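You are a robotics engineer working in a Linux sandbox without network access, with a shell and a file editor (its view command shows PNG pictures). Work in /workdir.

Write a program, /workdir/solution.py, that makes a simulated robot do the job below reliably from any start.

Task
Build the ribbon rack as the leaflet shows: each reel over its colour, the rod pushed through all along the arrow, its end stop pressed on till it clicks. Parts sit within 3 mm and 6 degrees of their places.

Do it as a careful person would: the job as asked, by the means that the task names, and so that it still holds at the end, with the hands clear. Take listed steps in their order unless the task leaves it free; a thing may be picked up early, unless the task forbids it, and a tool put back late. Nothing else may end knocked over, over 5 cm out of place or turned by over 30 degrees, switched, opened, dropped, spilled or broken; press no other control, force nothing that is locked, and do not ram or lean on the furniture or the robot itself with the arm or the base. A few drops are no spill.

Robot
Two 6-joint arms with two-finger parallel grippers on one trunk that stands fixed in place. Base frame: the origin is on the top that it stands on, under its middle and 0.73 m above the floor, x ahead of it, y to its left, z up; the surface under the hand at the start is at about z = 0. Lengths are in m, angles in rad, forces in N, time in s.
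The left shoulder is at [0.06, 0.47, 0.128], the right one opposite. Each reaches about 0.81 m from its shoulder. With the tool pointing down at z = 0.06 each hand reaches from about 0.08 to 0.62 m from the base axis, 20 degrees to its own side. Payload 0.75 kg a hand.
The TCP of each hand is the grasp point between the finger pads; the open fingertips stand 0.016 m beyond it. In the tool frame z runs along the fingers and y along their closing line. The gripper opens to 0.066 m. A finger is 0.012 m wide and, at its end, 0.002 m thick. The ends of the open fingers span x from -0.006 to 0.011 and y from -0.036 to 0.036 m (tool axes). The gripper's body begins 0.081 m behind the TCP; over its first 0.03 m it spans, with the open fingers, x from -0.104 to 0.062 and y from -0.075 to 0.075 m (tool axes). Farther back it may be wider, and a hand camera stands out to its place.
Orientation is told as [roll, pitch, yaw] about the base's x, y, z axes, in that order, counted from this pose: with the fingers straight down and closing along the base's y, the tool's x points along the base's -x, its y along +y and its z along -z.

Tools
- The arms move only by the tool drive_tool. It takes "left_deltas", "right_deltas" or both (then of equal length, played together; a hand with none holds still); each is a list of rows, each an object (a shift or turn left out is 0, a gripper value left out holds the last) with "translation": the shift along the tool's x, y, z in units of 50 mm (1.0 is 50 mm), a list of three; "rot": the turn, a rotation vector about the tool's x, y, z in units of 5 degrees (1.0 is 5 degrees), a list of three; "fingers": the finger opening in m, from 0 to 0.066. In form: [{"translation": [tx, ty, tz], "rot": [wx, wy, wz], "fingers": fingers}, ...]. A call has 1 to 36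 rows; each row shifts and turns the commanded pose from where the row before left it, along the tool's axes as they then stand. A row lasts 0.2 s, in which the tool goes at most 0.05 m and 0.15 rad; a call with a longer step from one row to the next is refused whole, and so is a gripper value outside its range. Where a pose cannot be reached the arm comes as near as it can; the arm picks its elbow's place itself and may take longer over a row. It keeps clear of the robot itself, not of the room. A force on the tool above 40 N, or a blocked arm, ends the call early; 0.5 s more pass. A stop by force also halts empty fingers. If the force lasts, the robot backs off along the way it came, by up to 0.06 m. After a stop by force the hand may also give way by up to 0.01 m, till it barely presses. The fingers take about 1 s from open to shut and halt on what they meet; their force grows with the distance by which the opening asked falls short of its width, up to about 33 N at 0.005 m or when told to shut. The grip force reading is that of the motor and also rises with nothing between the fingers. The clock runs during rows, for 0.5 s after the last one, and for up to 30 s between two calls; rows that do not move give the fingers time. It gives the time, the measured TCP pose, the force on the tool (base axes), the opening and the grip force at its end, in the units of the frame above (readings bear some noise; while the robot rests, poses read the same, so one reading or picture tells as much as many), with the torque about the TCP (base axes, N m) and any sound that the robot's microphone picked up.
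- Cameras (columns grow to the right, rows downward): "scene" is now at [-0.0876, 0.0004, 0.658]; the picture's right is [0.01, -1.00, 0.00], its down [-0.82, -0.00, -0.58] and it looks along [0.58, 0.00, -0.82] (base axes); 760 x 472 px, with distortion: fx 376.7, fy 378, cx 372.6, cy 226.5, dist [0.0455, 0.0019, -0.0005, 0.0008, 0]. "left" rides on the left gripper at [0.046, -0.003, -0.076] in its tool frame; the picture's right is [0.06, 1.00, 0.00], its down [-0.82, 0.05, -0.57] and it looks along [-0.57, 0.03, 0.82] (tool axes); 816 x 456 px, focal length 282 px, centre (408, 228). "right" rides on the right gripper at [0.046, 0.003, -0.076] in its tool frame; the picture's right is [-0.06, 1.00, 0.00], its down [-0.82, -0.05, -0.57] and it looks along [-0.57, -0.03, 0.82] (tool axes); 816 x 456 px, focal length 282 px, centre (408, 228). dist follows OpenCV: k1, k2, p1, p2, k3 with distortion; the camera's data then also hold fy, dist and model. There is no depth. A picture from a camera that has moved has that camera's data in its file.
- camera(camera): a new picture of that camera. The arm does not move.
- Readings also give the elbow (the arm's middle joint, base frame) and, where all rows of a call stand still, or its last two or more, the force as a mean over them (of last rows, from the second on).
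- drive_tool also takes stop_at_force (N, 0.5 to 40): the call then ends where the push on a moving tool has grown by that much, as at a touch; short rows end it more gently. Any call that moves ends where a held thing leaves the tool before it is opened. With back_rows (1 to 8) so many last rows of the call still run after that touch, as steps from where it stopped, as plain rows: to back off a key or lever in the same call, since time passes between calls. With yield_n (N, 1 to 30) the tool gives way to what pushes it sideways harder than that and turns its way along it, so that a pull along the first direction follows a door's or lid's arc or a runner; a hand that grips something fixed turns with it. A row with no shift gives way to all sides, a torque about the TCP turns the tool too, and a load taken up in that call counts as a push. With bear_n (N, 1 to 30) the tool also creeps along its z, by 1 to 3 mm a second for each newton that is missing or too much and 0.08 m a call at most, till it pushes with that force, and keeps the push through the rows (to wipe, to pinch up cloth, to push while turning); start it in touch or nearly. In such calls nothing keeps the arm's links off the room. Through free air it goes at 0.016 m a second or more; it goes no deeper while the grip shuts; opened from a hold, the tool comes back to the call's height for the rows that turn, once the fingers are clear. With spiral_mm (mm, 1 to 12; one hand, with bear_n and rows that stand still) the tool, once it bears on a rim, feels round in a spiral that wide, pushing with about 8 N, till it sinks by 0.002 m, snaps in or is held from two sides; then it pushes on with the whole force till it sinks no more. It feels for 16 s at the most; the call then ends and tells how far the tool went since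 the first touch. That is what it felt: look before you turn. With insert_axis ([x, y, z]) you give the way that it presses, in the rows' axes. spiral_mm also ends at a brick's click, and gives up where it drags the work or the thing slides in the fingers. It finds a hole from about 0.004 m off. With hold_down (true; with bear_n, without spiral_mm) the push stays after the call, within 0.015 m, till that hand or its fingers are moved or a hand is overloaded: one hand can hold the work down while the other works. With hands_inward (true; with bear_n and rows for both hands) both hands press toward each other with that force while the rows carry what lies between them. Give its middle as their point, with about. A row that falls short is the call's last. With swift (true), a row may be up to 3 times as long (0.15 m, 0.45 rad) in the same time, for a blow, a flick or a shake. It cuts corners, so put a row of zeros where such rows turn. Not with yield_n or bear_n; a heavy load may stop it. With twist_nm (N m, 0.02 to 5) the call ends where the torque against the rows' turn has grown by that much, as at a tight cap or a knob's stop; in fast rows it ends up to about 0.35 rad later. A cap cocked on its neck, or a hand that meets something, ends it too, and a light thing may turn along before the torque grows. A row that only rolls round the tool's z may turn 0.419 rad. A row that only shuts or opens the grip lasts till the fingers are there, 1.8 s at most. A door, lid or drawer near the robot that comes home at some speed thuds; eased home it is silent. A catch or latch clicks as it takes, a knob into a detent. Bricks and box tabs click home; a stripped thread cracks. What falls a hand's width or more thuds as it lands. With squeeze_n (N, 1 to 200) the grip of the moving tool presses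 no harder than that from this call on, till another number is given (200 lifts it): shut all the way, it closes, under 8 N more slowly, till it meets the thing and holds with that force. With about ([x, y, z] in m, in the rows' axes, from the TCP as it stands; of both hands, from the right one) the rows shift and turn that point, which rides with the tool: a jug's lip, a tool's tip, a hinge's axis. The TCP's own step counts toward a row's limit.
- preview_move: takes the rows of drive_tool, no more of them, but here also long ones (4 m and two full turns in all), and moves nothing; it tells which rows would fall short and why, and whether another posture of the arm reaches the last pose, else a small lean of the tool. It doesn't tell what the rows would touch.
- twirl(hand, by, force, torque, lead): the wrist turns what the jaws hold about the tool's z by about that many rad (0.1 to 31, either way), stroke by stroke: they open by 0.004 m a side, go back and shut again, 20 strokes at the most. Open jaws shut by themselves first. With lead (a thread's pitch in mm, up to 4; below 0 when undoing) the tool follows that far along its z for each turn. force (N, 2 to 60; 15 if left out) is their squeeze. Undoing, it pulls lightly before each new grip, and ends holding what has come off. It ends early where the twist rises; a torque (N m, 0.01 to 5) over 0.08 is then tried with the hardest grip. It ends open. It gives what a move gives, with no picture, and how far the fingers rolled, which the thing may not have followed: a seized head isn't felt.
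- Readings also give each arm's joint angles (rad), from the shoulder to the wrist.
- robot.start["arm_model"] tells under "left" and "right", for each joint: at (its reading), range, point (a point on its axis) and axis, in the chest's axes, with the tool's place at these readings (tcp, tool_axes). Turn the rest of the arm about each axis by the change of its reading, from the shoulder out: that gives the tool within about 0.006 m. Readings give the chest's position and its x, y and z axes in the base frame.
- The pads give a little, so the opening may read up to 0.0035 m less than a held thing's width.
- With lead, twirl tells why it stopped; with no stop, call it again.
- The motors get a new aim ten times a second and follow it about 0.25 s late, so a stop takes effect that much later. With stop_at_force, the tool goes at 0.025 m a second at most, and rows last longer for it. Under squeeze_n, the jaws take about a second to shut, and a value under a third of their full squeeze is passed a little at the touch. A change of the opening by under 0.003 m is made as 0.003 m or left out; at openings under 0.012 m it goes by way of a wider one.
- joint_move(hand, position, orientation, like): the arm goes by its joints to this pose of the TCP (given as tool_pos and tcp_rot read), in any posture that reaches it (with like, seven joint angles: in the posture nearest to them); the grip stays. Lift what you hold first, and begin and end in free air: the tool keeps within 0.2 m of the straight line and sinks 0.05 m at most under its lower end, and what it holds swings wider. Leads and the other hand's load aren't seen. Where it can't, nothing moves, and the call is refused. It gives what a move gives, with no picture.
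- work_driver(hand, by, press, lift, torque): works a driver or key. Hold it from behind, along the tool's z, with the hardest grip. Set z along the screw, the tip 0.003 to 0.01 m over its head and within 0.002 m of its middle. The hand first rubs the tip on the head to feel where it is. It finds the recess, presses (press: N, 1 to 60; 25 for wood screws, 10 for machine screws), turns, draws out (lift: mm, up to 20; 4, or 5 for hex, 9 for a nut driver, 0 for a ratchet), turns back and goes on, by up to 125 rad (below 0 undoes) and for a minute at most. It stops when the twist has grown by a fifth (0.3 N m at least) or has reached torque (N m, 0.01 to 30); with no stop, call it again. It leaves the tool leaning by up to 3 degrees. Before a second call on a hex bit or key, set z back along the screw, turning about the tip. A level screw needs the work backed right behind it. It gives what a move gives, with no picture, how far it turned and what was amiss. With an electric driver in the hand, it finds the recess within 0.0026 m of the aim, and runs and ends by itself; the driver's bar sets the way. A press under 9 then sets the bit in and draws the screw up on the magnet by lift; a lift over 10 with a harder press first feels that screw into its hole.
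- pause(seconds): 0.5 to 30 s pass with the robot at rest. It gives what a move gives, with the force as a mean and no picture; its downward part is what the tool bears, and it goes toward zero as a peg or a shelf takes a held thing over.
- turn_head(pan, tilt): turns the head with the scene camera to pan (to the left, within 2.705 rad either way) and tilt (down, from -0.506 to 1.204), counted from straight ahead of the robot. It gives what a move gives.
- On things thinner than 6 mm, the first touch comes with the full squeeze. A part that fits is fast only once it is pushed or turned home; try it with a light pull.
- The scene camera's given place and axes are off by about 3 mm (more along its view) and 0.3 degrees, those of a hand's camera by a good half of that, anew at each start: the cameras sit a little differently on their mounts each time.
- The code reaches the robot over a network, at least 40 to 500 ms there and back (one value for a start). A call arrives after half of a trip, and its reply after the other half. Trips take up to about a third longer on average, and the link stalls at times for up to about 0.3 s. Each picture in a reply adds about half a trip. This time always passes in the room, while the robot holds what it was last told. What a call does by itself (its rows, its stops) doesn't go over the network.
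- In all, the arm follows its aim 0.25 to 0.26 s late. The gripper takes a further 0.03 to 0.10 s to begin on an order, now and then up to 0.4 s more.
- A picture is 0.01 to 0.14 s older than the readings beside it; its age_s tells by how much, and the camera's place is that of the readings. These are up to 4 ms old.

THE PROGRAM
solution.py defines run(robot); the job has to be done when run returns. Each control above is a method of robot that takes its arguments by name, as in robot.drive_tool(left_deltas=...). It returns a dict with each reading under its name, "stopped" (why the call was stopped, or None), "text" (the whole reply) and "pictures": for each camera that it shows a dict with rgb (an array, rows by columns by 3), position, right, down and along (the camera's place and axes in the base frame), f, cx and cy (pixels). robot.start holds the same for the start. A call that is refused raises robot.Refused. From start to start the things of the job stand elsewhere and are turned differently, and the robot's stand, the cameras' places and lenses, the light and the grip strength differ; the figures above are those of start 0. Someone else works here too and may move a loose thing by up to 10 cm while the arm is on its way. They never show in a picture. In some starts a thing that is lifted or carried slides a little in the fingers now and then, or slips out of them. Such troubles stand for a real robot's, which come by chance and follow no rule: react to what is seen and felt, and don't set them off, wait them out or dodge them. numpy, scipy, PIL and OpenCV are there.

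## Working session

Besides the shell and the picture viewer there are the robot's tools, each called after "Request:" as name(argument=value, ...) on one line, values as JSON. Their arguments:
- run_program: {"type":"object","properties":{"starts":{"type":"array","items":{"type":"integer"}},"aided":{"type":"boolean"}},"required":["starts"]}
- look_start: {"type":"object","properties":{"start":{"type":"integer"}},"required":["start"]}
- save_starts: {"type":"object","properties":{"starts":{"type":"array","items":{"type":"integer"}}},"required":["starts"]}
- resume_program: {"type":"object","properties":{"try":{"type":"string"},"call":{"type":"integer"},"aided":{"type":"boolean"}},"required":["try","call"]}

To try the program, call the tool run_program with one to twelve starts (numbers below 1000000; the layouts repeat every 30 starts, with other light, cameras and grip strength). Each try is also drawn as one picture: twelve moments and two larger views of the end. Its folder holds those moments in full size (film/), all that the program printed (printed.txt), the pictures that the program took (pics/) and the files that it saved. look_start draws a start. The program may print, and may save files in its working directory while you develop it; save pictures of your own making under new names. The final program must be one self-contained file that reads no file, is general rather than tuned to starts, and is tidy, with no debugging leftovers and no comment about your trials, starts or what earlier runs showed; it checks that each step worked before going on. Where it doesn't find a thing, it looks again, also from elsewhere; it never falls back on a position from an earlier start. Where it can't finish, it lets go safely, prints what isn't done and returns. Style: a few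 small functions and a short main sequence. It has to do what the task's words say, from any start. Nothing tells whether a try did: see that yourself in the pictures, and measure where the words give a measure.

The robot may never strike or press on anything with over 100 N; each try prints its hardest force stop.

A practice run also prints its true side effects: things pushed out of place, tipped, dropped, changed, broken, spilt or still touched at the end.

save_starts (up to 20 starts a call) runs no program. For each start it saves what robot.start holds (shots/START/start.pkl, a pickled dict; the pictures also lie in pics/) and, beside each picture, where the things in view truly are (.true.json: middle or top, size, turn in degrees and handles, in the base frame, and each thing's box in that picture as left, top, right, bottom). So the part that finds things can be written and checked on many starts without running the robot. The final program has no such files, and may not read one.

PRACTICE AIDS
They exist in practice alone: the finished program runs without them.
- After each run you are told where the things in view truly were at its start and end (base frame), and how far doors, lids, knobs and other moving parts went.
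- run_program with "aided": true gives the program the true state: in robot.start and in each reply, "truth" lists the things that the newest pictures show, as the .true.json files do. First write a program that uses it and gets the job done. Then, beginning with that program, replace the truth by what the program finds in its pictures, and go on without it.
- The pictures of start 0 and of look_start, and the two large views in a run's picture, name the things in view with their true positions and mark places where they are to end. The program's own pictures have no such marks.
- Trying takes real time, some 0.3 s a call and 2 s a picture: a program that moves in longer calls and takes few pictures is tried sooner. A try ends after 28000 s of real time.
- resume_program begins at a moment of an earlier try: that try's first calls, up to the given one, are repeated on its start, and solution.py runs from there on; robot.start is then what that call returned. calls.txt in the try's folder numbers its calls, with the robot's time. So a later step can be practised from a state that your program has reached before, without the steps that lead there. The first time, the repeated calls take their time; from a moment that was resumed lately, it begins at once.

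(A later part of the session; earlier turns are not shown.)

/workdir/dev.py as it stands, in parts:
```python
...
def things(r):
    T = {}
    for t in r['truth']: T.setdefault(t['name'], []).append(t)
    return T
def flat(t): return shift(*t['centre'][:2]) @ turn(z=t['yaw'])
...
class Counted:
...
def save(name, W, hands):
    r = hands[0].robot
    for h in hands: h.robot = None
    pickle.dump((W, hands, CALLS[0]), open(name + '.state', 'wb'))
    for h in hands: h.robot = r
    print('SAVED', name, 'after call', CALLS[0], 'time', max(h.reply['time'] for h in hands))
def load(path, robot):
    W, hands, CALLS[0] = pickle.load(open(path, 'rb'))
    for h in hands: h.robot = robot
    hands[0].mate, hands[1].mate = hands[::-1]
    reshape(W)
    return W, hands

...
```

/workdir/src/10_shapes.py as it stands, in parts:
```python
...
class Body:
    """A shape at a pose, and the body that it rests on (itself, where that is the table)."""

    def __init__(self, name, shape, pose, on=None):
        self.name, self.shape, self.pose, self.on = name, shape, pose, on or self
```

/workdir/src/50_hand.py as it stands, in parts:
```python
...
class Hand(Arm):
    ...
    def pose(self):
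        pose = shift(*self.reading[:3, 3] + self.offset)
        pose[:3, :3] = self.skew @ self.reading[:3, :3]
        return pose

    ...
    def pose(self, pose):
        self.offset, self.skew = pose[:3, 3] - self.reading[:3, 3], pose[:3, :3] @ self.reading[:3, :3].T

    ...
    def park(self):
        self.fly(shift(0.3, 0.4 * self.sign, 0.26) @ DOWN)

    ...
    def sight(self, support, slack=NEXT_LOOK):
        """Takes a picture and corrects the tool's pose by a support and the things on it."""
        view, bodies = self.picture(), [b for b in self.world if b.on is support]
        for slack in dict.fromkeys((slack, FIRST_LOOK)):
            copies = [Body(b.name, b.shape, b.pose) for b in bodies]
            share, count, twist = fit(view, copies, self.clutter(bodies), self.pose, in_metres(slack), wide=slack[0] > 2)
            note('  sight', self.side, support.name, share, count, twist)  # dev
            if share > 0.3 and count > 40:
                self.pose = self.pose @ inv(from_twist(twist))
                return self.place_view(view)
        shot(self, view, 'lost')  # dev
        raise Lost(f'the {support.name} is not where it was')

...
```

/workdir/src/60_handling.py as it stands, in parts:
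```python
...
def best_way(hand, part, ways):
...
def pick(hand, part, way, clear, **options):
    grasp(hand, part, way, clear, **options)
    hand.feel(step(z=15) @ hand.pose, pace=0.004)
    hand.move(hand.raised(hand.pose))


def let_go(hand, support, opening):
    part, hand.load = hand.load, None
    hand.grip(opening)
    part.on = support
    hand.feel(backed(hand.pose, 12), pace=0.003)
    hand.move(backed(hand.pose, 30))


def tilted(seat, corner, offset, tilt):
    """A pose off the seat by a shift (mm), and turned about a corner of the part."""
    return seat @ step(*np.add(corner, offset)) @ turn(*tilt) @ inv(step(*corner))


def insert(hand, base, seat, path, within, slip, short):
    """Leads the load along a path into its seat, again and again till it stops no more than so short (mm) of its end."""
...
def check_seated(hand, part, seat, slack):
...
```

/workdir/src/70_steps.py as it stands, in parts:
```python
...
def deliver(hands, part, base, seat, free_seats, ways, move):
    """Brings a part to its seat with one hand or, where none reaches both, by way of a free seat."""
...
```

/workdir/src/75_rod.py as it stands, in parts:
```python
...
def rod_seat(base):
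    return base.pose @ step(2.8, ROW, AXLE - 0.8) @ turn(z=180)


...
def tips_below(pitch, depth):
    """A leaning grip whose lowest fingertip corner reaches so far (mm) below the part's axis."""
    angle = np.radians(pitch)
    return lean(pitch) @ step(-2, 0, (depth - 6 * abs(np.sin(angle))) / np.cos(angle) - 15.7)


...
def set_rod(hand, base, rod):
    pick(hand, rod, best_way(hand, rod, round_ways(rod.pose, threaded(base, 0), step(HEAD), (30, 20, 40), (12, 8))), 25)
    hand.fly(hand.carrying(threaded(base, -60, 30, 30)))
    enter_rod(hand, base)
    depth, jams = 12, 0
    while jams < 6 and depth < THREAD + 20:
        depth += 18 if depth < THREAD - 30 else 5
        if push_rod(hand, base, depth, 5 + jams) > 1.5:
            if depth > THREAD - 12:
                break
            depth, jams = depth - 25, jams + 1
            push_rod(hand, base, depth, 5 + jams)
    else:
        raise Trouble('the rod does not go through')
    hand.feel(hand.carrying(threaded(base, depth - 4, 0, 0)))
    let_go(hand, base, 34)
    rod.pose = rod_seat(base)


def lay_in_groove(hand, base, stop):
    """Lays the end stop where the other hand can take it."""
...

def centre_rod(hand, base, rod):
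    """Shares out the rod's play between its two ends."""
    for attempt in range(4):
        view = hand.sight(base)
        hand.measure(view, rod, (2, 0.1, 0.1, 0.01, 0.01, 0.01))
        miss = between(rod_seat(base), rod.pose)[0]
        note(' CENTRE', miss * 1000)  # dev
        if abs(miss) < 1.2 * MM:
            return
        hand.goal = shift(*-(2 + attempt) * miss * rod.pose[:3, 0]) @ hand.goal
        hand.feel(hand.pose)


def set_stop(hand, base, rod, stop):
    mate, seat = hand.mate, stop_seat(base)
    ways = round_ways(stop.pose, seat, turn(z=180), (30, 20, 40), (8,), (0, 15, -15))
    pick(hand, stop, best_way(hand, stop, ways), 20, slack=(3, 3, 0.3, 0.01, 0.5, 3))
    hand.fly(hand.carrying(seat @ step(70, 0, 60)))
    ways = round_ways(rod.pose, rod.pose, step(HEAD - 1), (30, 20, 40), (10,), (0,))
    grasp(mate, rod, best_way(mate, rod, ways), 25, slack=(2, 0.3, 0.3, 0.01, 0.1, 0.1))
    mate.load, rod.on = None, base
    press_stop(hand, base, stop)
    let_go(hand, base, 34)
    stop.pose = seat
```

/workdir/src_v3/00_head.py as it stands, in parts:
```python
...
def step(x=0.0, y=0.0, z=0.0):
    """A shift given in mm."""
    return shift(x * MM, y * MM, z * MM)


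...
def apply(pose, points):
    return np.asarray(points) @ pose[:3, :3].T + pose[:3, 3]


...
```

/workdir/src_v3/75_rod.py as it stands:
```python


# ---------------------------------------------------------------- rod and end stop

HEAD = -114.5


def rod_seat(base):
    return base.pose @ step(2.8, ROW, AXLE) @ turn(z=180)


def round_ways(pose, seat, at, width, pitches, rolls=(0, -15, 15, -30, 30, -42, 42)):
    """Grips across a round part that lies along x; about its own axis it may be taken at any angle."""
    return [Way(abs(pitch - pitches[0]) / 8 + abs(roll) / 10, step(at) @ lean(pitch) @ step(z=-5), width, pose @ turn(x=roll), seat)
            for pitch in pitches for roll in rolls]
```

Request:
resume_program(try="034_start19", call=591, aided=true)

```text
start 19: the program ran to its end; ended at 995 s after 24 calls; force stops 0; side effects: none; picture: runs/038_start19/film.png
truly, at the start (base frame, m): rack base middle [0.394, -0.017, 0.021], turned -97.0 degrees; divider middle [0.131, 0.359, 0.037], turned -63.0 degrees; divider middle [0.151, 0.32, 0.037], turned -63.0 degrees; divider middle [0.171, 0.281, 0.037], turned -63.0 degrees; divider middle [0.191, 0.242, 0.037], turned -63.0 degrees; divider middle [0.211, 0.203, 0.037], turned -63.0 degrees; divider middle [0.232, 0.164, 0.037], turned -63.0 degrees; red ribbon reel middle [0.382, 0.307, 0.034], turned -9.0 degrees; yellow ribbon reel middle [0.409, 0.47, 0.034], turned -9.0 degrees; green ribbon reel middle [0.373, 0.253, 0.034], turned -9.0 degrees; blue ribbon reel middle [0.391, 0.361, 0.034], turned -9.0 degrees; purple ribbon reel middle [0.4, 0.416, 0.034], turned -9.0 degrees; reel rod middle [0.177, -0.313, 0.025], turned 16.0 degrees; guide bar middle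 [0.38, -0.305, 0.005], turned -62.0 degrees; brass inch scale middle [0.247, -0.038, 0.019], turned -69.0 degrees; black end stop middle [0.225, -0.298, 0.016], turned -164.0 degrees
truly, at the end (base frame, m): rack base middle [0.396, -0.014, 0.021], turned -97.0 degrees; divider middle [0.426, 0.083, 0.041], turned 83.0 degrees; divider middle [0.421, 0.044, 0.041], turned 83.0 degrees; divider middle [0.416, 0.004, 0.041], turned -97.0 degrees; divider middle [0.412, -0.036, 0.041], turned -97.0 degrees; divider middle [0.407, -0.075, 0.041], turned -97.0 degrees; divider middle [0.402, -0.115, 0.041], turned -97.0 degrees; red ribbon reel middle [0.424, 0.063, 0.053], turned 173.0 degrees; yellow ribbon reel middle [0.418, 0.024, 0.053], turned 173.0 degrees; green ribbon reel middle [0.413, -0.016, 0.053], turned 173.0 degrees; blue ribbon reel middle [0.408, -0.056, 0.053], turned 173.0 degrees; purple ribbon reel middle [0.404, -0.093, 0.053], turned 173.0 degrees; reel rod middle [0.414, -0.018, 0.056], turned 173.0 degrees; guide bar middle [0.38, -0.305, 0.005], turned -62.0 degrees; brass inch scale middle [0.247, -0.038, 0.019], turned -69.0 degrees; black end stop middle [0.428, 0.103, 0.056], turned 173.0 degrees
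  sight left base 0.74 386 [-1.2 0.9 0.0 0.3 0.8 -0.1]
  measure left stop 0.85 45 [-0.4 -0.0 -0.3 0.0 -0.2 0.0]
  sight left base 0.72 341 [0.5 -0.3 -0.2 -0.0 -0.4 0.2]
  measure left stop 0.91 44 [0.3 0.0 0.3 -0.0 0.1 -0.0]
  [d000_before call 595]
   settle 0 [0.6 0.9 -2.4 0.1 0.1 -0.3]
   settle 1 [0.1 0.5 -1.1 -0.2 -0.1 -0.0]
 PRESS 6.00 None None [-5.5  9.9  1.1] [-4.9 -9.   3.5]
   at [1.7 0.4 0.3 -0.3 0.0 -0.2]
 PRESS 11.00 None None [0.5 9.9 2. ] [ -5.7 -14.2   4.2]
   at [1.6 0.2 0.2 -0.2 -0.1 -0.2]
 PRESS 16.00 None None [-6.6 21.  -0.3] [ -3.7 -19.1   4.4]
   at [1.4 -0.0 0.1 -0.2 -0.1 -0.2]
 PRESS 20.00 snap None [-0.3 20.3  0. ] [ -3.6 -21.5   6. ]
   at [0.7 -0.7 0.1 -0.4 0.0 0.0]
 PRESS 0.00 None None [-2.8  1.   0.7] [-0.7 -0.6  6.1]
      black end stop [-120.    17.5   56. ] 173.0 90
      reel rod [ 0.9 17.2 56. ] 173.0 90
      rack base [ 0.  0. 21.] -97.0 0
      divider [-99.9  18.   41. ] 83.0 0
      divider [-60.6  17.7  41. ] 83.0 0
      divider [-20.3  17.7  41. ] -97.0 0
      divider [19.9 18.6 41. ] -97.0 0
      divider [59.2 18.4 41. ] -97.0 0
      divider [98.5 18.1 40. ] -97.0 1
      black end stop [-120.    17.5   56. ] 173.0 90
      reel rod [ 1.8 18.4 56. ] 173.0 90
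      rack base [ 0.  0. 21.] -97.0 0
      divider [-99.9  18.   41. ] 83.0 0
      divider [-60.6  17.7  41. ] 83.0 0
      divider [-20.3  17.7  41. ] -97.0 0
      divider [19.9 18.6 41. ] -97.0 0
      divider [59.2 18.4 41. ] -97.0 0
      divider [99.5 18.3 40. ] -97.0 1
  sight right base 0.63 538 [-0.1 -0.4 -0.5 0.0 0.5 -0.1]
  measure right rod 0.84 22 [0.9 0.0 0.0 0.0 0.0 -0.0]
[2.5 -0.1 0.0 -0.0 0.0 0.0]
  [d001_head call 610]
      black end stop [-120.    17.5   56. ] 173.0 90
      reel rod [ 1.8 18.4 56. ] 173.0 90
      rack base [ 0.  0. 21.] -97.0 0
      divider [-99.9  18.   41. ] 83.0 0
      divider [-60.6  17.7  41. ] 83.0 0
      divider [-20.3  17.7  41. ] -97.0 0
      divider [19.9 18.6 41. ] -97.0 0
      divider [59.2 18.4 41. ] -97.0 0
      divider [99.5 18.3 41. ] -97.0 0
SAVED stop after call 615 time 994.8
```

```bash
cd /workdir; python3 - <<'E'
p='src/75_rod.py'; s=open(p).read()
i=s.index('def centre_rod'); j=s.index('def set_stop')
s=s[:i]+s[j:]
s=s.replace('''    let_go(hand, base, 34)
    stop.pose = seat
''','''    let_go(hand, base, 34)
    mate.load, mate.hold = rod, inv(mate.pose) @ rod.pose
    let_go(mate, base, 34)
    stop.pose, rod.pose = seat, rod_seat(base)
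''')
open(p,'w').write(s)
E
cat > src/78_bar.py <<'E'


# ---------------------------------------------------------------- guide bar and scale

GROOVE_DEPTH = 8


def bar_seat(base):
    return base.pose @ step(0, PEGS[0][1], DECK + 4)


def bar_ways(pose, seat):
    """Grips near one end, from where the camera sees along the bar to its other end."""
    return [Way(abs(pitch - 25) / 8, step(-100) @ tips_below(pitch, -2), 14, pose @ a, seat @ b)
            for pitch in (5, 15, 25, 35, 45) for a in FLIPS for b in FLIPS]


def move_bar(hand, bar, base, seat):
    way = best_way(hand, bar, bar_ways(bar.pose, seat))
    pick(hand, bar, way, 20)
    path = [tilted(way.put_as, (-115, 0, 0), (0, 0, z), (0, -pitch)) for z, pitch in ((20, 1), (9, 1), (1, 0))]
    insert(hand, base, way.put_as, path, (1.2, 0.7, 2, 2, 0.6, 0.25), (1, 0.3, 1, 0.3, 1.5, 0.5), 3)
    let_go(hand, base, 22)
    check_seated(hand, bar, way.put_as, (0.5, 0.5, 1, 0.3, 1.5, 0.3))


def scale_seat(base):
    return base.pose @ step(0, GROOVE, DECK - GROOVE_DEPTH)


def scale_ways(pose, seat):
    return [Way(abs(pitch - 20) / 8, step(z=30) @ tips_below(pitch, 15), 3, pose @ a, seat @ a)
            for pitch in (-10, 0, 10, 20, 30, 40) for a in FLIPS]


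def move_scale(hand, scale, base, seat):
    way = best_way(hand, scale, scale_ways(scale.pose, seat))
    pick(hand, scale, way, 25, gap=14)
    away = np.sign(way.put_as[:3, 1] @ base.pose[:3, 1])
    path = [tilted(way.put_as, (101.6, -1.45 * away, 0), (x, y * away, GROOVE_DEPTH + z), (roll * away, pitch))
            for x, y, z, roll, pitch in ((-5, 1, 6, 12, 3), (-5, 1, -3, 12, 3), (2, 0, -4, 4, 3), (1.5, 0, -5, 0, 1), (0, 0, -8, 0, 0))]
    insert(hand, base, way.put_as, path, (2, 0.6, 2, 1, 0.6, 0.3), (1.5, 0.3, 1.5, 0.5, 1.5, 0.5), 3)
    let_go(hand, base, 12)
    check_seated(hand, scale, way.put_as, (0.5, 0.3, 2, 1, 1, 0.3))
E
cat > solution.py <<'E'
import sys; sys.path.insert(0,'/workdir')
from dev import *
def run(robot):
    robot = Counted(robot); t0 = time.time()
    W, hands = load('/workdir/runs/038_start19/stop.state', robot); base = W['base']; L, R = hands; rod = W['rod']; stop = W['stop']
    for c in RIBBONS: W[c].pose = step(z=2) @ W[c].pose
    def tell(*names):
        T = things(robot.camera(camera='scene'))
        b = flat(T['rack base'][0])
        for k in names:
            for t in T.get(k, []): print('     ', k, (apply(inv(b), t['centre'])*1000).round(1), t['yaw'], t.get('tilt'), t['foot_top_z'])
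    try:
        deliver(hands, W['bar'], base, bar_seat(base), [], bar_ways, move_bar)
        for h in hands: h.park()
        tell('guide bar')
        save('bar', W, hands)
        deliver(hands, W['scale'], base, scale_seat(base), [], scale_ways, move_scale)
        for h in hands: h.park()
        tell('brass inch scale')
    except Trouble as e: print('TROUBLE', e)
E
```

```text
(no output)
```

Request:
resume_program(try="038_start19", call=615, aided=true)

```text
start 19: the program ran to its end; ended at 1178 s after 98 calls; force stops 0; side effects: none; picture: runs/039_start19/film.png
truly, at the start (base frame, m): rack base middle [0.394, -0.017, 0.021], turned -97.0 degrees; divider middle [0.131, 0.359, 0.037], turned -63.0 degrees; divider middle [0.151, 0.32, 0.037], turned -63.0 degrees; divider middle [0.171, 0.281, 0.037], turned -63.0 degrees; divider middle [0.191, 0.242, 0.037], turned -63.0 degrees; divider middle [0.211, 0.203, 0.037], turned -63.0 degrees; divider middle [0.232, 0.164, 0.037], turned -63.0 degrees; red ribbon reel middle [0.382, 0.307, 0.034], turned -9.0 degrees; yellow ribbon reel middle [0.409, 0.47, 0.034], turned -9.0 degrees; green ribbon reel middle [0.373, 0.253, 0.034], turned -9.0 degrees; blue ribbon reel middle [0.391, 0.361, 0.034], turned -9.0 degrees; purple ribbon reel middle [0.4, 0.416, 0.034], turned -9.0 degrees; reel rod middle [0.177, -0.313, 0.025], turned 16.0 degrees; guide bar middle [0.38, -0.305, 0.005], turned -62.0 degrees; brass inch scale middle [0.247, -0.038, 0.019], turned -69.0 degrees; black end stop middle [0.225, -0.298, 0.016], turned -164.0 degrees
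truly, at the end (base frame, m): rack base middle [0.396, -0.014, 0.021], turned -97.0 degrees; divider middle [0.425, 0.083, 0.041], turned 83.0 degrees; divider middle [0.421, 0.044, 0.041], turned 83.0 degrees; divider middle [0.416, 0.004, 0.041], turned -97.0 degrees; divider middle [0.411, -0.036, 0.041], turned -97.0 degrees; divider middle [0.406, -0.075, 0.041], turned -97.0 degrees; divider middle [0.402, -0.115, 0.041], turned -97.0 degrees; red ribbon reel middle [0.422, 0.062, 0.053], turned 174.0 degrees; yellow ribbon reel middle [0.417, 0.025, 0.053], turned 173.0 degrees; green ribbon reel middle [0.414, -0.015, 0.053], turned 173.0 degrees; blue ribbon reel middle [0.408, -0.053, 0.053], turned 173.0 degrees; purple ribbon reel middle [0.404, -0.094, 0.053], turned 175.0 degrees; reel rod middle [0.413, -0.02, 0.056], turned 173.0 degrees; guide bar middle [0.368, -0.01, 0.031], turned 83.0 degrees; brass inch scale middle [0.348, -0.008, 0.025], turned -97.0 degrees; black end stop middle [0.427, 0.101, 0.056], turned 173.0 degrees
0 0.3 -0.1 -0.1]
  [d004_pick call 657]
   settle 0 [5.1 -0.0 4.0 0.0 0.4 0.0]
   settle 1 [3.4 0.3 2.2 -0.1 0.4 0.1]
   settle 2 [1.5 -0.1 -0.4 -0.1 0.1 0.0]
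  at part [-0.1 0.6 -0.4 0.1 0.1 0.2]
  hold 2.50 [0.2 0.0 1.4 0.0 -0.2 0.0]
  sight left base 0.61 827 [5.4 -0.2 3.0 -2.4 -0.3 -0.2]
  measure left scale 0.49 138 [-0.0 -0.1 -0.2 0.0 -0.0 -0.0]
  sight left base 0.32 880 [-0.1 0.2 1.1 -0.7 0.1 0.8]
  measure left scale 0.57 137 [-0.0 0.3 0.9 -0.2 0.1 -0.2]
  [d005_above call 669]
   settle 0 [-1.3 -3.1 -4.3 -0.2 0.3 -0.2]
   settle 1 [-0.4 -2.0 -0.6 -0.1 0.2 -0.1]
   settle 2 [-0.1 -0.4 -0.0 0.1 -0.1 -0.1]
  sight left base 0.27 806 [-1.0 1.0 -2.9 1.9 1.2 -1.4]
  sight left base 0.49 799 [0.1 1.0 -5.0 1.7 0.3 -2.0]
  measure left scale 0.72 138 [-0.0 0.2 -0.4 0.7 -0.2 0.2]
  [d006_in call 677]
 INSERT scale 0 [5.5 6.9 7.3 4.1 -2.0 -1.0] [ 6.7 -9.5  6.2]
  sight left base 0.37 923 [-0.9 -0.7 3.6 -1.1 -1.4 1.5]
  measure left scale 0.73 138 [0.0 0.1 -0.0 0.2 0.1 -0.1]
  [d007_above call 680]
   settle 0 [0.2 -1.6 -0.5 -0.2 0.1 -0.1]
   settle 1 [-1.3 0.9 -0.1 0.1 -0.1 0.3]
   settle 2 [-0.3 -0.3 0.4 0.1 -0.1 -0.1]
  sight left base 0.25 774 [0.2 -0.0 -0.4 -0.4 0.0 0.2]
  sight left base 0.48 773 [1.0 0.3 -3.6 0.9 1.3 -1.8]
  measure left scale 0.75 91 [-0.0 -0.1 -0.2 0.1 0.0 -0.0]
  [d008_in call 688]
 INSERT scale 1 [5.8 4.9 6.5 2.5 -2.5 -1.5] [  7.  -10.    3.7]
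  sight left base 0.40 962 [-1.0 -1.1 3.4 -1.0 -0.6 1.4]
  measure left scale 0.71 138 [0.0 -0.1 1.0 -1.0 0.5 -0.2]
  [d009_above call 691]
   settle 0 [1.4 0.6 1.5 0.2 -0.4 0.1]
  sight left base 0.34 816 [-0.5 1.6 -1.9 2.7 0.1 -1.4]
  measure left scale 0.79 139 [0.0 0.2 -0.8 1.2 -0.4 -0.0]
  [d010_in call 697]
 INSERT scale 2 [3.4 7.0 7.7 5.3 -1.7 -0.5] [  7.2 -10.5   5.5]
  sight left base 0.37 887 [0.4 0.3 0.4 -0.9 -0.7 1.0]
  measure left scale 0.84 138 [0.0 0.0 0.2 -0.2 0.2 0.2]
  [d011_above call 700]
   settle 0 [-1.3 -0.9 -1.9 -0.1 0.1 -0.4]
   settle 1 [-1.1 0.2 -1.0 -0.2 0.3 -0.2]
  sight left base 0.30 617 [0.8 0.5 1.6 -0.1 -0.1 0.2]
  sight left base 0.41 662 [1.0 -2.1 -1.9 -1.9 -0.1 -0.2]
  measure left scale 0.46 168 [0.0 -0.2 -0.1 -0.0 -0.2 0.6]
  [d012_in call 706]
 INSERT scale 3 [1.9 0.7 -3.0 -1.8 0.2 0.3] [  9.8 -14.1  -4.9]
  sight left base 0.34 760 [1.3 0.4 -0.2 0.4 0.2 -1.1]
  measure left scale 0.83 86 [-0.0 0.0 -0.1 -0.3 0.1 0.2]
 SEATED scale True [-0.0 0.0 -0.1 -0.3 0.1 0.2]
  [d013_seated call 710]
      brass inch scale [ -0.1 -48.4  25. ] -97.0 0 [0.01, 0.04]
```

```bash
cd /workdir; head -40 runs/039_start19/printed.txt; python3 mont.py runs/039_start19/d00[0-5]*.jpg -c 2 -s 0.9
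```

```text
PLAN bar [('right', 16, 0)]
 WAY right 16.00 0.00 3.00 14 [55.0, 33.0, 94.0, -24.0, 66.0, 130.0] [43.0, 28.0, 96.0, 26.0, 39.0, -58.0]
  sight right bar 0.74 199 [0.5 -5.9 4.7 0.7 -0.7 1.0]
  sight right bar 0.79 188 [-0.3 0.4 0.2 0.1 -0.1 0.1]
  measure right bar 0.79 188 [0.1 -0.1 -0.0 -0.3 -0.0 -0.0]
  [d000_pick call 623]
   settle 0 [-0.1 -0.5 3.5 0.0 0.1 0.6]
   settle 1 [0.6 -0.4 1.2 0.1 0.0 0.1]
  at part [-0.1 0.7 -0.0 0.0 -0.2 0.3]
  hold 13.00 [0.5 0.0 -0.1 0.0 0.3 0.0]
  sight right base 0.68 442 [-6.0 -1.3 -0.6 -0.1 -0.7 -0.9]
  measure right bar 0.63 131 [1.1 -0.1 0.5 -0.1 -1.1 0.7]
  sight right base 0.69 446 [0.7 -0.4 -0.2 -0.0 -0.2 0.1]
  measure right bar 0.66 131 [0.2 -0.0 -0.1 -0.0 -0.2 -0.0]
  [d001_above call 635]
   settle 0 [-2.8 4.0 -1.9 0.0 0.1 0.2]
   settle 1 [-1.9 1.5 -4.4 0.3 0.2 0.1]
   settle 2 [-0.6 1.7 -1.3 0.1 -0.1 0.1]
   settle 3 [-1.6 -0.4 -0.5 -0.1 0.1 0.0]
  sight right base 0.65 428 [-0.2 -1.3 -1.1 -0.7 0.1 0.0]
  measure right bar 0.75 115 [-0.1 0.1 0.2 0.0 0.2 -0.2]
  [d002_in call 642]
 INSERT bar 0 [1.8 -0.7 2.6 -0.9 -0.1 -0.1] [-7.5 -8.5  2.5]
  sight right base 0.61 639 [-0.4 0.8 0.6 -0.1 0.6 -0.3]
  measure right bar 0.77 190 [0.5 -0.1 0.3 -0.0 0.5 -0.1]
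 SEATED bar True [0.5 -0.1 0.3 -0.0 0.5 -0.1]
  [d003_seated call 646]
      guide bar [ -0.6 -28.3  31. ] 83.0 0 [0.026, 0.036]
SAVED bar after call 649 time 1056.7
PLAN scale [('left', 16, 0)]
 WAY left 16.00 0.00 2.74 3 [-70.0, 42.0, 74.0, 0.0, 44.0, -1.0] [-54.0, 47.0, 62.0, -16.0, 56.0, 49.0]
  sight left scale tray 0.74 312 [-7.9 -8.0 -1.8 0.9 -2.8 0.7]
  sight left scale tray 0.72 271 [0.0 0.1 0.2 0.8 -0.0 0.0]
  measure left scale 0.92 115 [0.1 0.2 0.0 0.3 -0.1 -0.1]
  [d004_pick call 657]
   settle 0 [5.1 -0.0 4.0 0.0 0.4 0.0]
   settle 1 [3.4 0.3 2.2 -0.1 0.4 0.1]
   settle 2 [1.5 -0.1 -0.4 -0.1 0.1 0.0]
  at part [-0.1 0.6 -0.4 0.1 0.1 0.2]
  hold 2.50 [0.2 0.0 1.4 0.0 -0.2 0.0]
```

View /workdir/v/a.png

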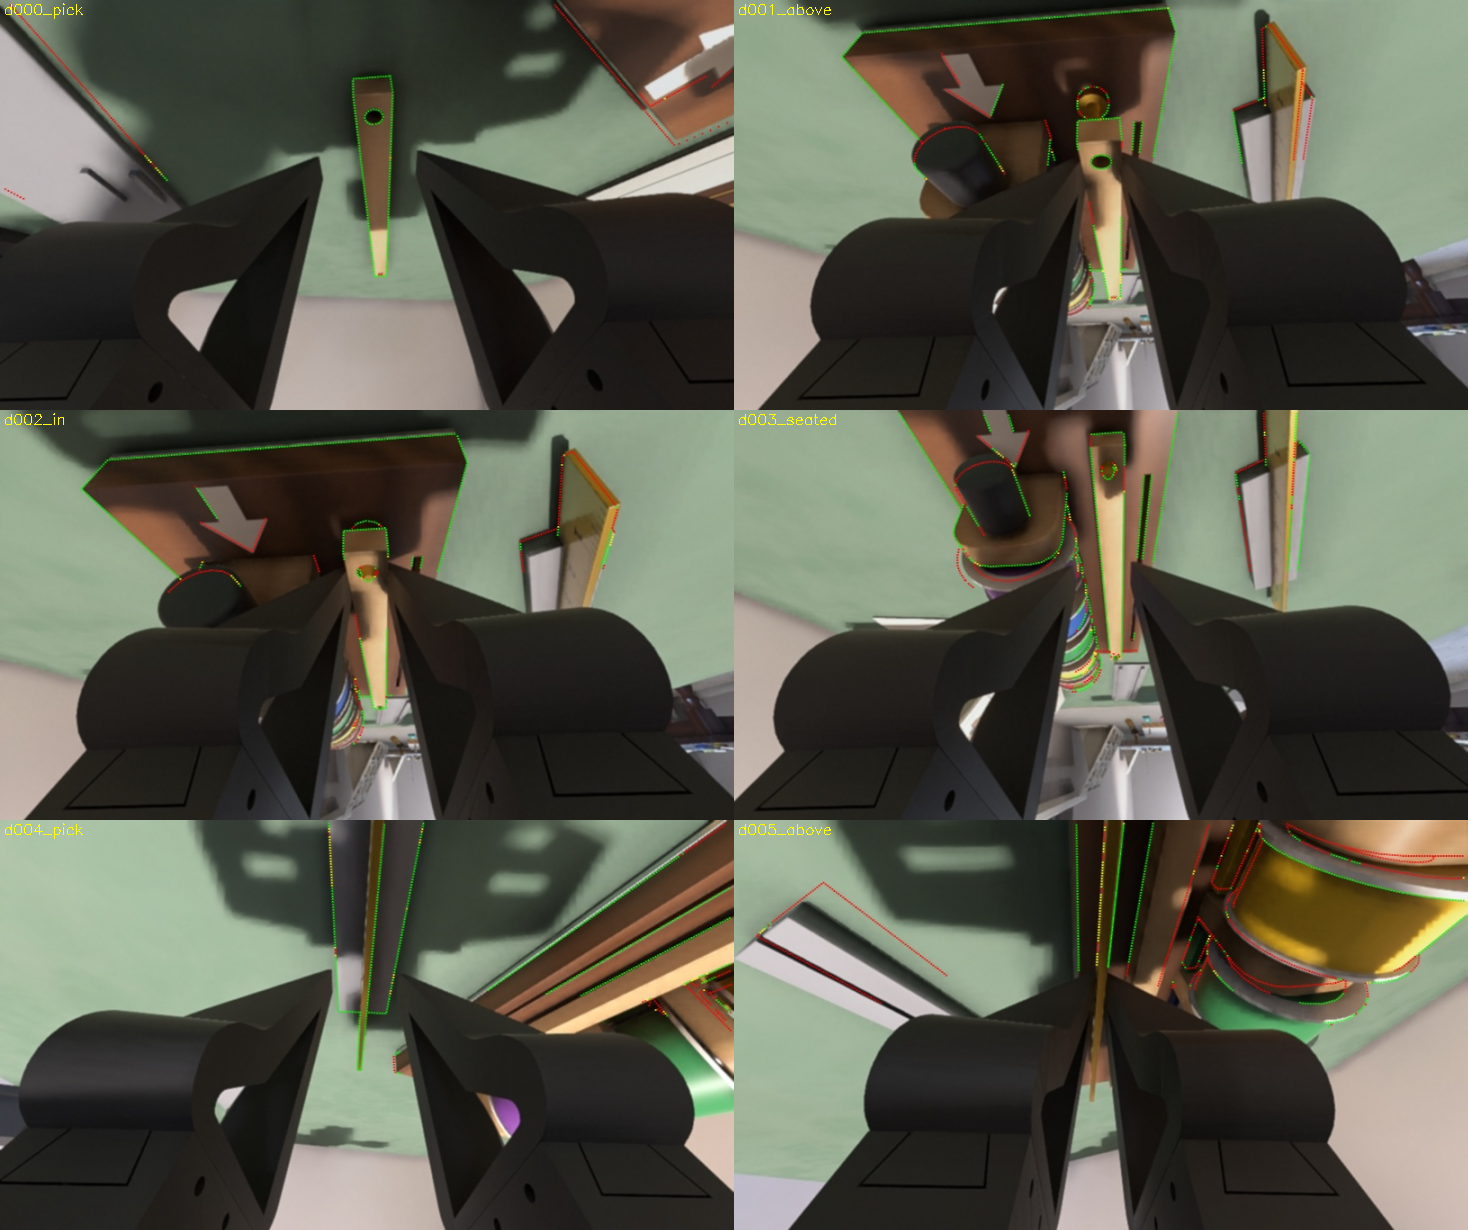

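```bash
cd /workdir; python3 mont.py runs/039_start19/d00[6-9]*.jpg runs/039_start19/d01[23]*.jpg -c 2 -s 0.9
```

```text
(no output)
```

View /workdir/v/a.png

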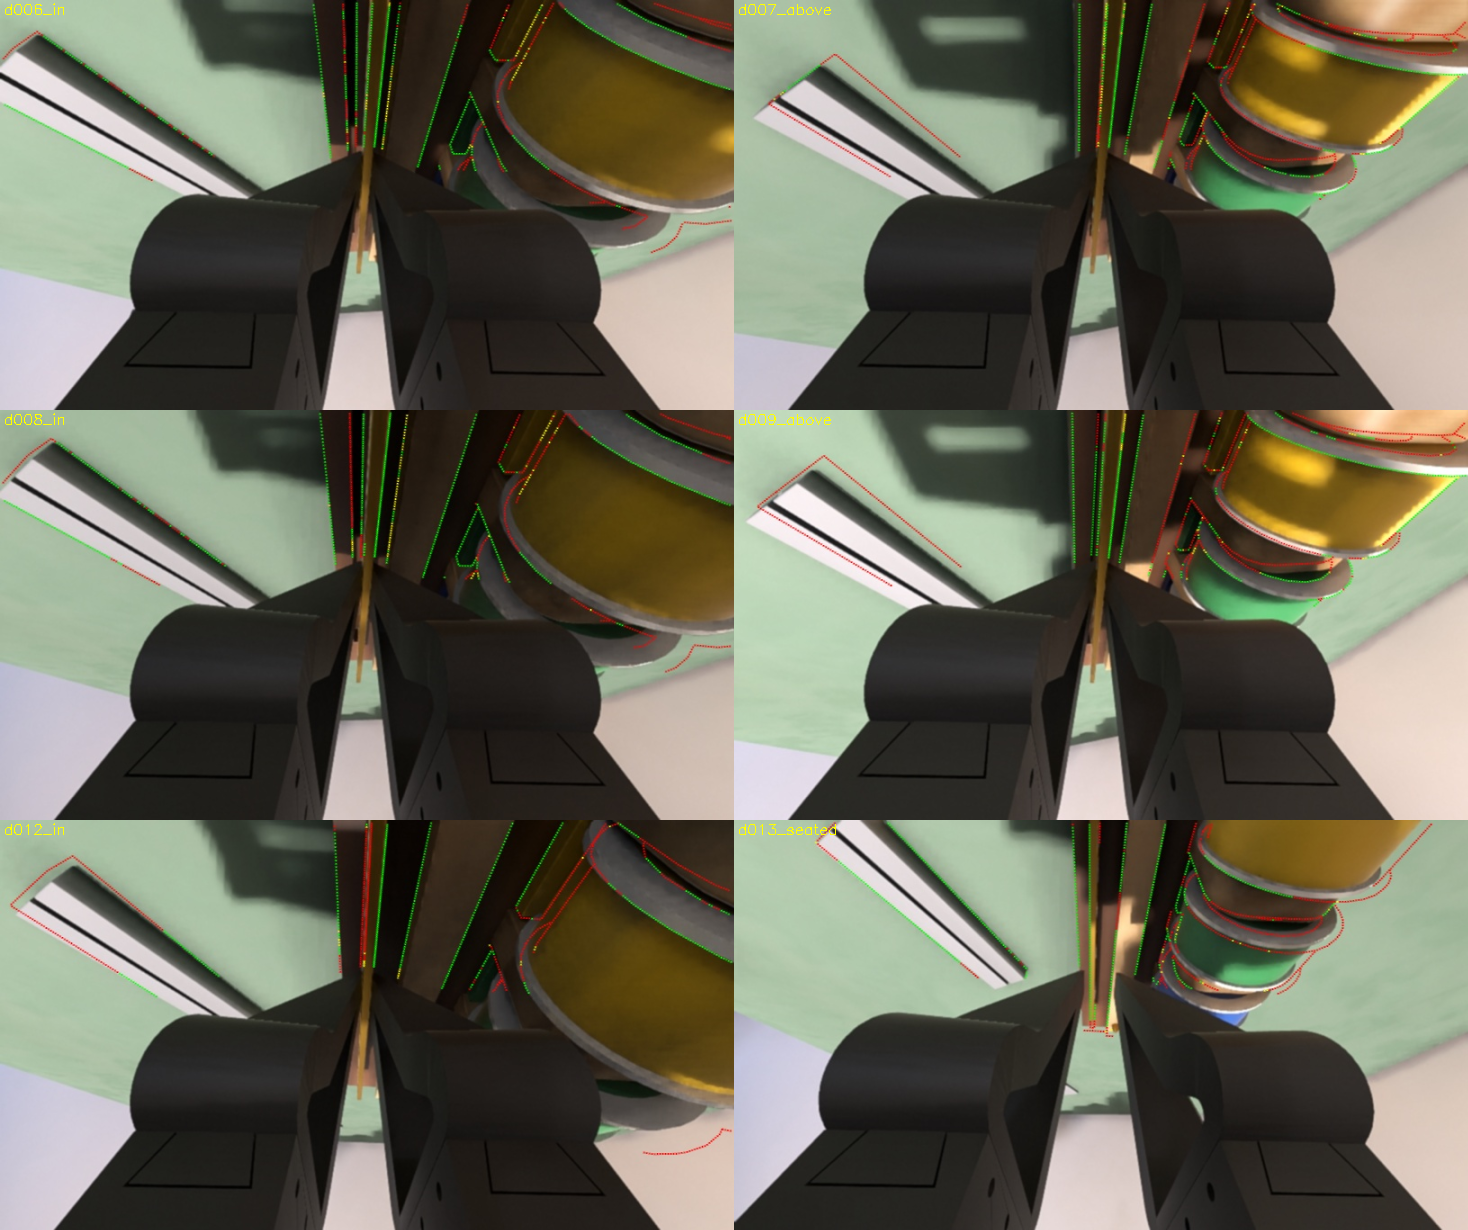

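```bash
cd /workdir; python3 - <<'E'
p='src/78_bar.py'; s=open(p).read()
i=s.index('def scale_ways')
s=s[:i]+'''def scale_ways(pose, seat):
    return [Way(abs(pitch - 15) / 8, step(-85, 0, 30) @ tips_below(pitch, 16), 3, pose @ a, seat @ a)
            for pitch in (-5, 5, 15, 25, 35, 45) for a in FLIPS]


def move_scale(hand, scale, base, seat):
    way = best_way(hand, scale, scale_ways(scale.pose, seat))
    pick(hand, scale, way, 25, gap=14)
    away = np.sign(way.put_as[:3, 1] @ base.pose[:3, 1])
    path = [tilted(way.put_as, (-101.6, -1.45 * away, 0), (x, y * away, GROOVE_DEPTH + z), (roll * away, -pitch))
            for x, y, z, roll, pitch in ((4, -0.5, 6, 10, 4), (4, -0.5, -3, 10, 4), (-2, 0, -6, 2, 4), (-1.5, 0, -8, 0, 1), (0, 0, -11, 0, 0))]
    insert(hand, base, way.put_as, path, (2, 0.6, 2, 1, 0.6, 0.3), (1.5, 0.3, 1.5, 0.5, 3, 0.5), 4)
    let_go(hand, base, 12)
    check_seated(hand, scale, way.put_as, (0.5, 0.3, 2, 1, 1, 0.3))
'''
s=s.replace('GROOVE_DEPTH = 8','GROOVE_DEPTH = 12')
open(p,'w').write(s)
p='src/10_shapes.py'; s=open(p).read()
s=s.replace('''    """A shape at a pose, and the body that it rests on (itself, where that is the table)."""
''','''    """A shape at a pose, and the body that it rests on (itself, where that is the table). A loose body is no landmark."""
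    loose = False
''')
open(p,'w').write(s)
p='src/50_hand.py'; s=open(p).read()
s=s.replace("[b for b in self.world if b.on is support]\n        for slack","[b for b in self.world if b.on is support and not b.loose]\n        for slack")
open(p,'w').write(s)
E
cat > solution.py <<'E'
import sys; sys.path.insert(0,'/workdir')
from dev import *
def run(robot):
    robot = Counted(robot); t0 = time.time()
    W, hands = load('/workdir/runs/039_start19/bar.state', robot); base = W['base']; L, R = hands; rod = W['rod']; stop = W['stop']
    for c in list(RIBBONS) + ['rod', 'stop']: W[c].loose = True
    def tell(*names):
        T = things(robot.camera(camera='scene'))
        b = flat(T['rack base'][0])
        for k in names:
            for t in T.get(k, []): print('     ', k, (apply(inv(b), t['centre'])*1000).round(1), t['yaw'], t.get('tilt'), t['foot_top_z'])
    try:
        deliver(hands, W['scale'], base, scale_seat(base), [], scale_ways, move_scale)
        for h in hands: h.park()
        tell('brass inch scale')
    except Trouble as e: print('TROUBLE', e)
E
```

```text
(no output)
```

Request:
resume_program(try="039_start19", call=649, aided=true)

```text
start 19: the program ran to its end; ended at 1135 s after 48 calls; force stops 0; side effects: none; picture: runs/040_start19/film.png
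truly, at the start (base frame, m): rack base middle [0.394, -0.017, 0.021], turned -97.0 degrees; divider middle [0.131, 0.359, 0.037], turned -63.0 degrees; divider middle [0.151, 0.32, 0.037], turned -63.0 degrees; divider middle [0.171, 0.281, 0.037], turned -63.0 degrees; divider middle [0.191, 0.242, 0.037], turned -63.0 degrees; divider middle [0.211, 0.203, 0.037], turned -63.0 degrees; divider middle [0.232, 0.164, 0.037], turned -63.0 degrees; red ribbon reel middle [0.382, 0.307, 0.034], turned -9.0 degrees; yellow ribbon reel middle [0.409, 0.47, 0.034], turned -9.0 degrees; green ribbon reel middle [0.373, 0.253, 0.034], turned -9.0 degrees; blue ribbon reel middle [0.391, 0.361, 0.034], turned -9.0 degrees; purple ribbon reel middle [0.4, 0.416, 0.034], turned -9.0 degrees; reel rod middle [0.177, -0.313, 0.025], turned 16.0 degrees; guide bar middle [0.38, -0.305, 0.005], turned -62.0 degrees; brass inch scale middle [0.247, -0.038, 0.019], turned -69.0 degrees; black end stop middle [0.225, -0.298, 0.016], turned -164.0 degrees
truly, at the end (base frame, m): rack base middle [0.396, -0.014, 0.021], turned -97.0 degrees; divider middle [0.425, 0.083, 0.041], turned 83.0 degrees; divider middle [0.421, 0.044, 0.041], turned 83.0 degrees; divider middle [0.416, 0.004, 0.041], turned -97.0 degrees; divider middle [0.411, -0.036, 0.041], turned -97.0 degrees; divider middle [0.406, -0.075, 0.041], turned -97.0 degrees; divider middle [0.402, -0.115, 0.041], turned -97.0 degrees; red ribbon reel middle [0.422, 0.062, 0.053], turned 174.0 degrees; yellow ribbon reel middle [0.417, 0.025, 0.053], turned 173.0 degrees; green ribbon reel middle [0.414, -0.015, 0.053], turned 173.0 degrees; blue ribbon reel middle [0.408, -0.053, 0.053], turned 173.0 degrees; purple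 ribbon reel middle [0.404, -0.094, 0.053], turned 175.0 degrees; reel rod middle [0.413, -0.02, 0.056], turned 173.0 degrees; guide bar middle [0.368, -0.01, 0.031], turned 83.0 degrees; brass inch scale middle [0.348, -0.009, 0.025], turned -97.0 degrees; black end stop middle [0.427, 0.101, 0.056], turned 173.0 degrees
PLAN scale [('left', 16, 0)]
 WAY left 14.75 1.25 3.00 3 [-70.0, 36.0, 83.0, 0.0, 56.0, -1.0] [-52.0, 42.0, 70.0, -4.0, 64.0, 46.0]
  sight left scale tray 0.77 237 [-7.0 -4.5 -1.2 1.3 -3.1 0.9]
  sight left scale tray 0.78 262 [-0.1 -0.6 0.1 0.2 -0.1 0.1]
  measure left scale 0.92 140 [-0.3 -0.2 0.0 -0.3 -0.1 -0.0]
  [d000_pick call 657]
   settle 0 [3.4 -1.2 5.0 0.2 0.2 0.1]
   settle 1 [1.8 -0.3 1.2 0.1 0.2 -0.1]
  at part [-0.8 0.2 0.8 0.1 0.1 -0.2]
  hold 2.50 [0.6 0.0 -0.4 0.0 -0.1 0.0]
  sight left base 0.61 422 [3.0 -1.3 -1.8 -2.5 0.9 0.3]
  measure left scale 0.71 31 [-0.2 0.2 0.2 0.0 -0.2 -0.2]
  sight left base 0.52 380 [-0.7 0.3 -0.1 0.3 -0.4 0.3]
  measure left scale 0.81 31 [-0.0 0.1 0.0 0.1 0.0 -0.0]
  [d001_above call 668]
   settle 0 [-2.7 -2.6 -4.0 -0.1 0.3 -0.6]
   settle 1 [-1.2 0.8 -1.0 -0.1 0.2 0.0]
   settle 2 [0.5 -1.1 -0.5 0.0 0.3 -0.1]
   settle 3 [-0.0 0.1 -0.8 -0.0 0.1 0.0]
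  sight left base 0.61 394 [1.9 1.4 0.1 1.0 0.3 -0.7]
  measure left scale 0.84 12 [-0.1 0.1 0.0 0.0 0.2 -0.0]
  [d002_in call 675]
 INSERT scale 0 [0.5 -0.0 5.1 1.1 -0.2 -0.2] [-6.   9.6 -2.4]
  sight left base 0.50 411 [-1.5 -1.1 -0.4 -0.9 -0.2 0.6]
  measure left scale 0.81 31 [0.1 0.0 -0.0 0.1 -0.0 0.1]
  [d003_above call 678]
   settle 0 [-0.6 -1.7 -0.6 0.1 0.1 -0.2]
   settle 1 [0.4 0.4 0.0 -0.2 -0.0 0.1]
  sight left base 0.59 376 [1.5 1.3 0.0 0.9 0.0 -0.6]
  measure left scale 0.89 12 [0.2 -0.1 -0.0 -0.1 -0.5 0.1]
  [d004_in call 683]
 INSERT scale 1 [2.0 0.6 6.8 1.2 -0.6 -0.1] [-6.1 10.7  0.5]
  sight left base 0.49 430 [-1.5 -1.5 -0.3 -1.0 -0.0 0.6]
  measure left scale 0.83 31 [-0.3 0.0 0.0 -0.2 -0.1 -0.1]
  [d005_above call 686]
   settle 0 [0.8 -0.5 0.8 -0.0 -0.1 0.2]
  sight left base 0.59 386 [1.4 1.6 0.6 1.1 -0.0 -0.5]
  measure left scale 0.80 11 [0.0 0.0 0.0 -0.0 -0.0 -0.0]
  [d006_in call 690]
 INSERT scale 2 [1.5 -0.2 3.5 1.3 0.1 -0.2] [-6.  10.3 -2.5]
  sight left base 0.65 458 [-0.4 -0.3 -0.3 -0.1 0.6 -0.3]
  measure left scale 0.77 95 [0.0 -0.0 0.1 0.1 0.1 -0.2]
 SEATED scale True [0.0 -0.0 0.1 0.1 0.1 -0.2]
  [d007_seated call 694]
      brass inch scale [  0.9 -48.3  25. ] -97.0 0 [0.01, 0.04]
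```

```bash
cd /workdir; python3 mont.py runs/040_start19/d00[0-2]*.jpg runs/040_start19/d00[467]*.jpg -c 2 -s 1.6 -k 180 0 630 300
```

```text
(no output)
```

View /workdir/v/a.png

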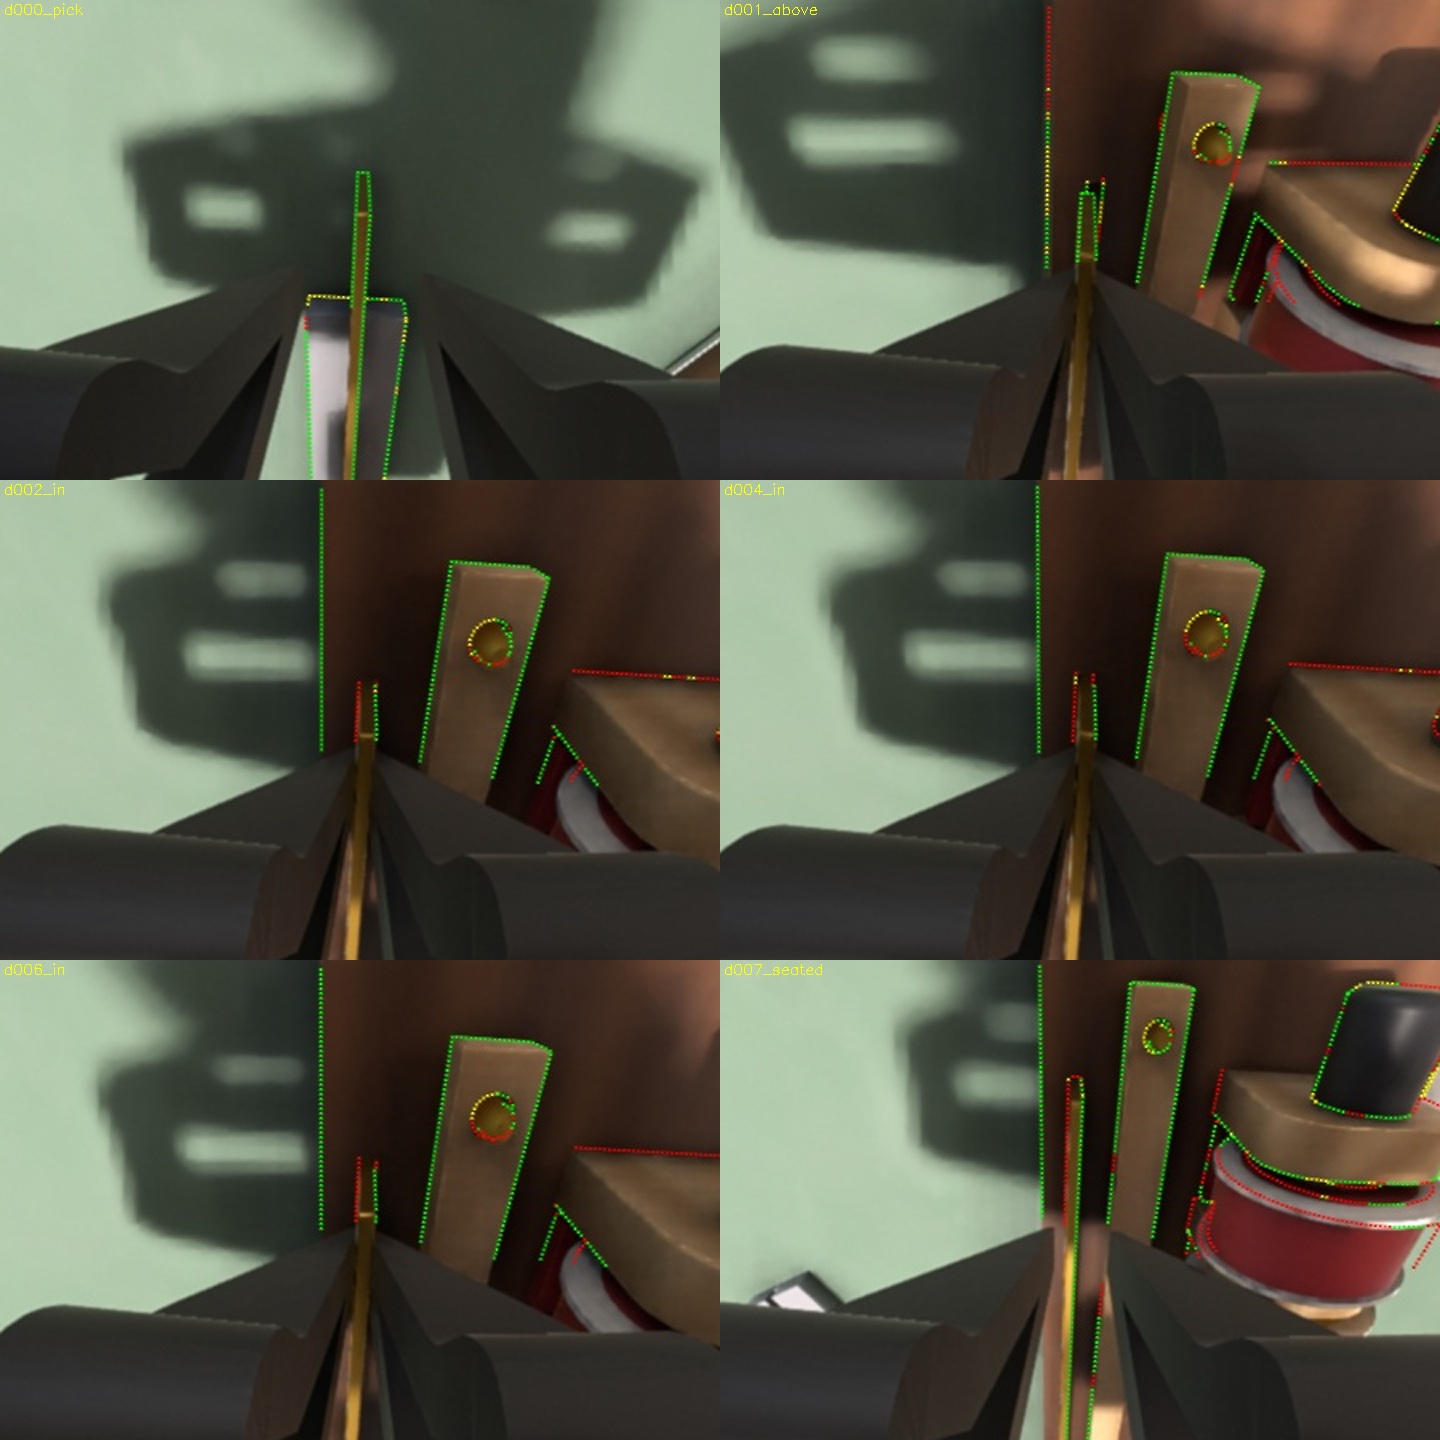

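```bash
cd /workdir; sed -i 's/(1.5, 0.3, 1.5, 0.5, 3, 0.5), 4)/(1.5, 0.3, 1.5, 0.5, 3, 0.5), 8)/' src/78_bar.py
cat > solution.py <<'E'
import pickle
def run(robot):
    for side, sign in (('left', 1), ('right', -1)):
        r = robot.joint_move(hand=side, position=[0.3, 0.4 * sign, 0.26], orientation=[0, 0, 0])
    c = robot.camera(camera='scene')
    pickle.dump({'pic': c['pictures']['scene'], 'truth': c.get('truth'), 'first': robot.start.get('truth'), 'r': {k: v for k, v in r.items() if k != 'pictures'}, 'cam': 'scene'}, open('scene.pkl', 'wb'))
E
```

```text
(no output)
```

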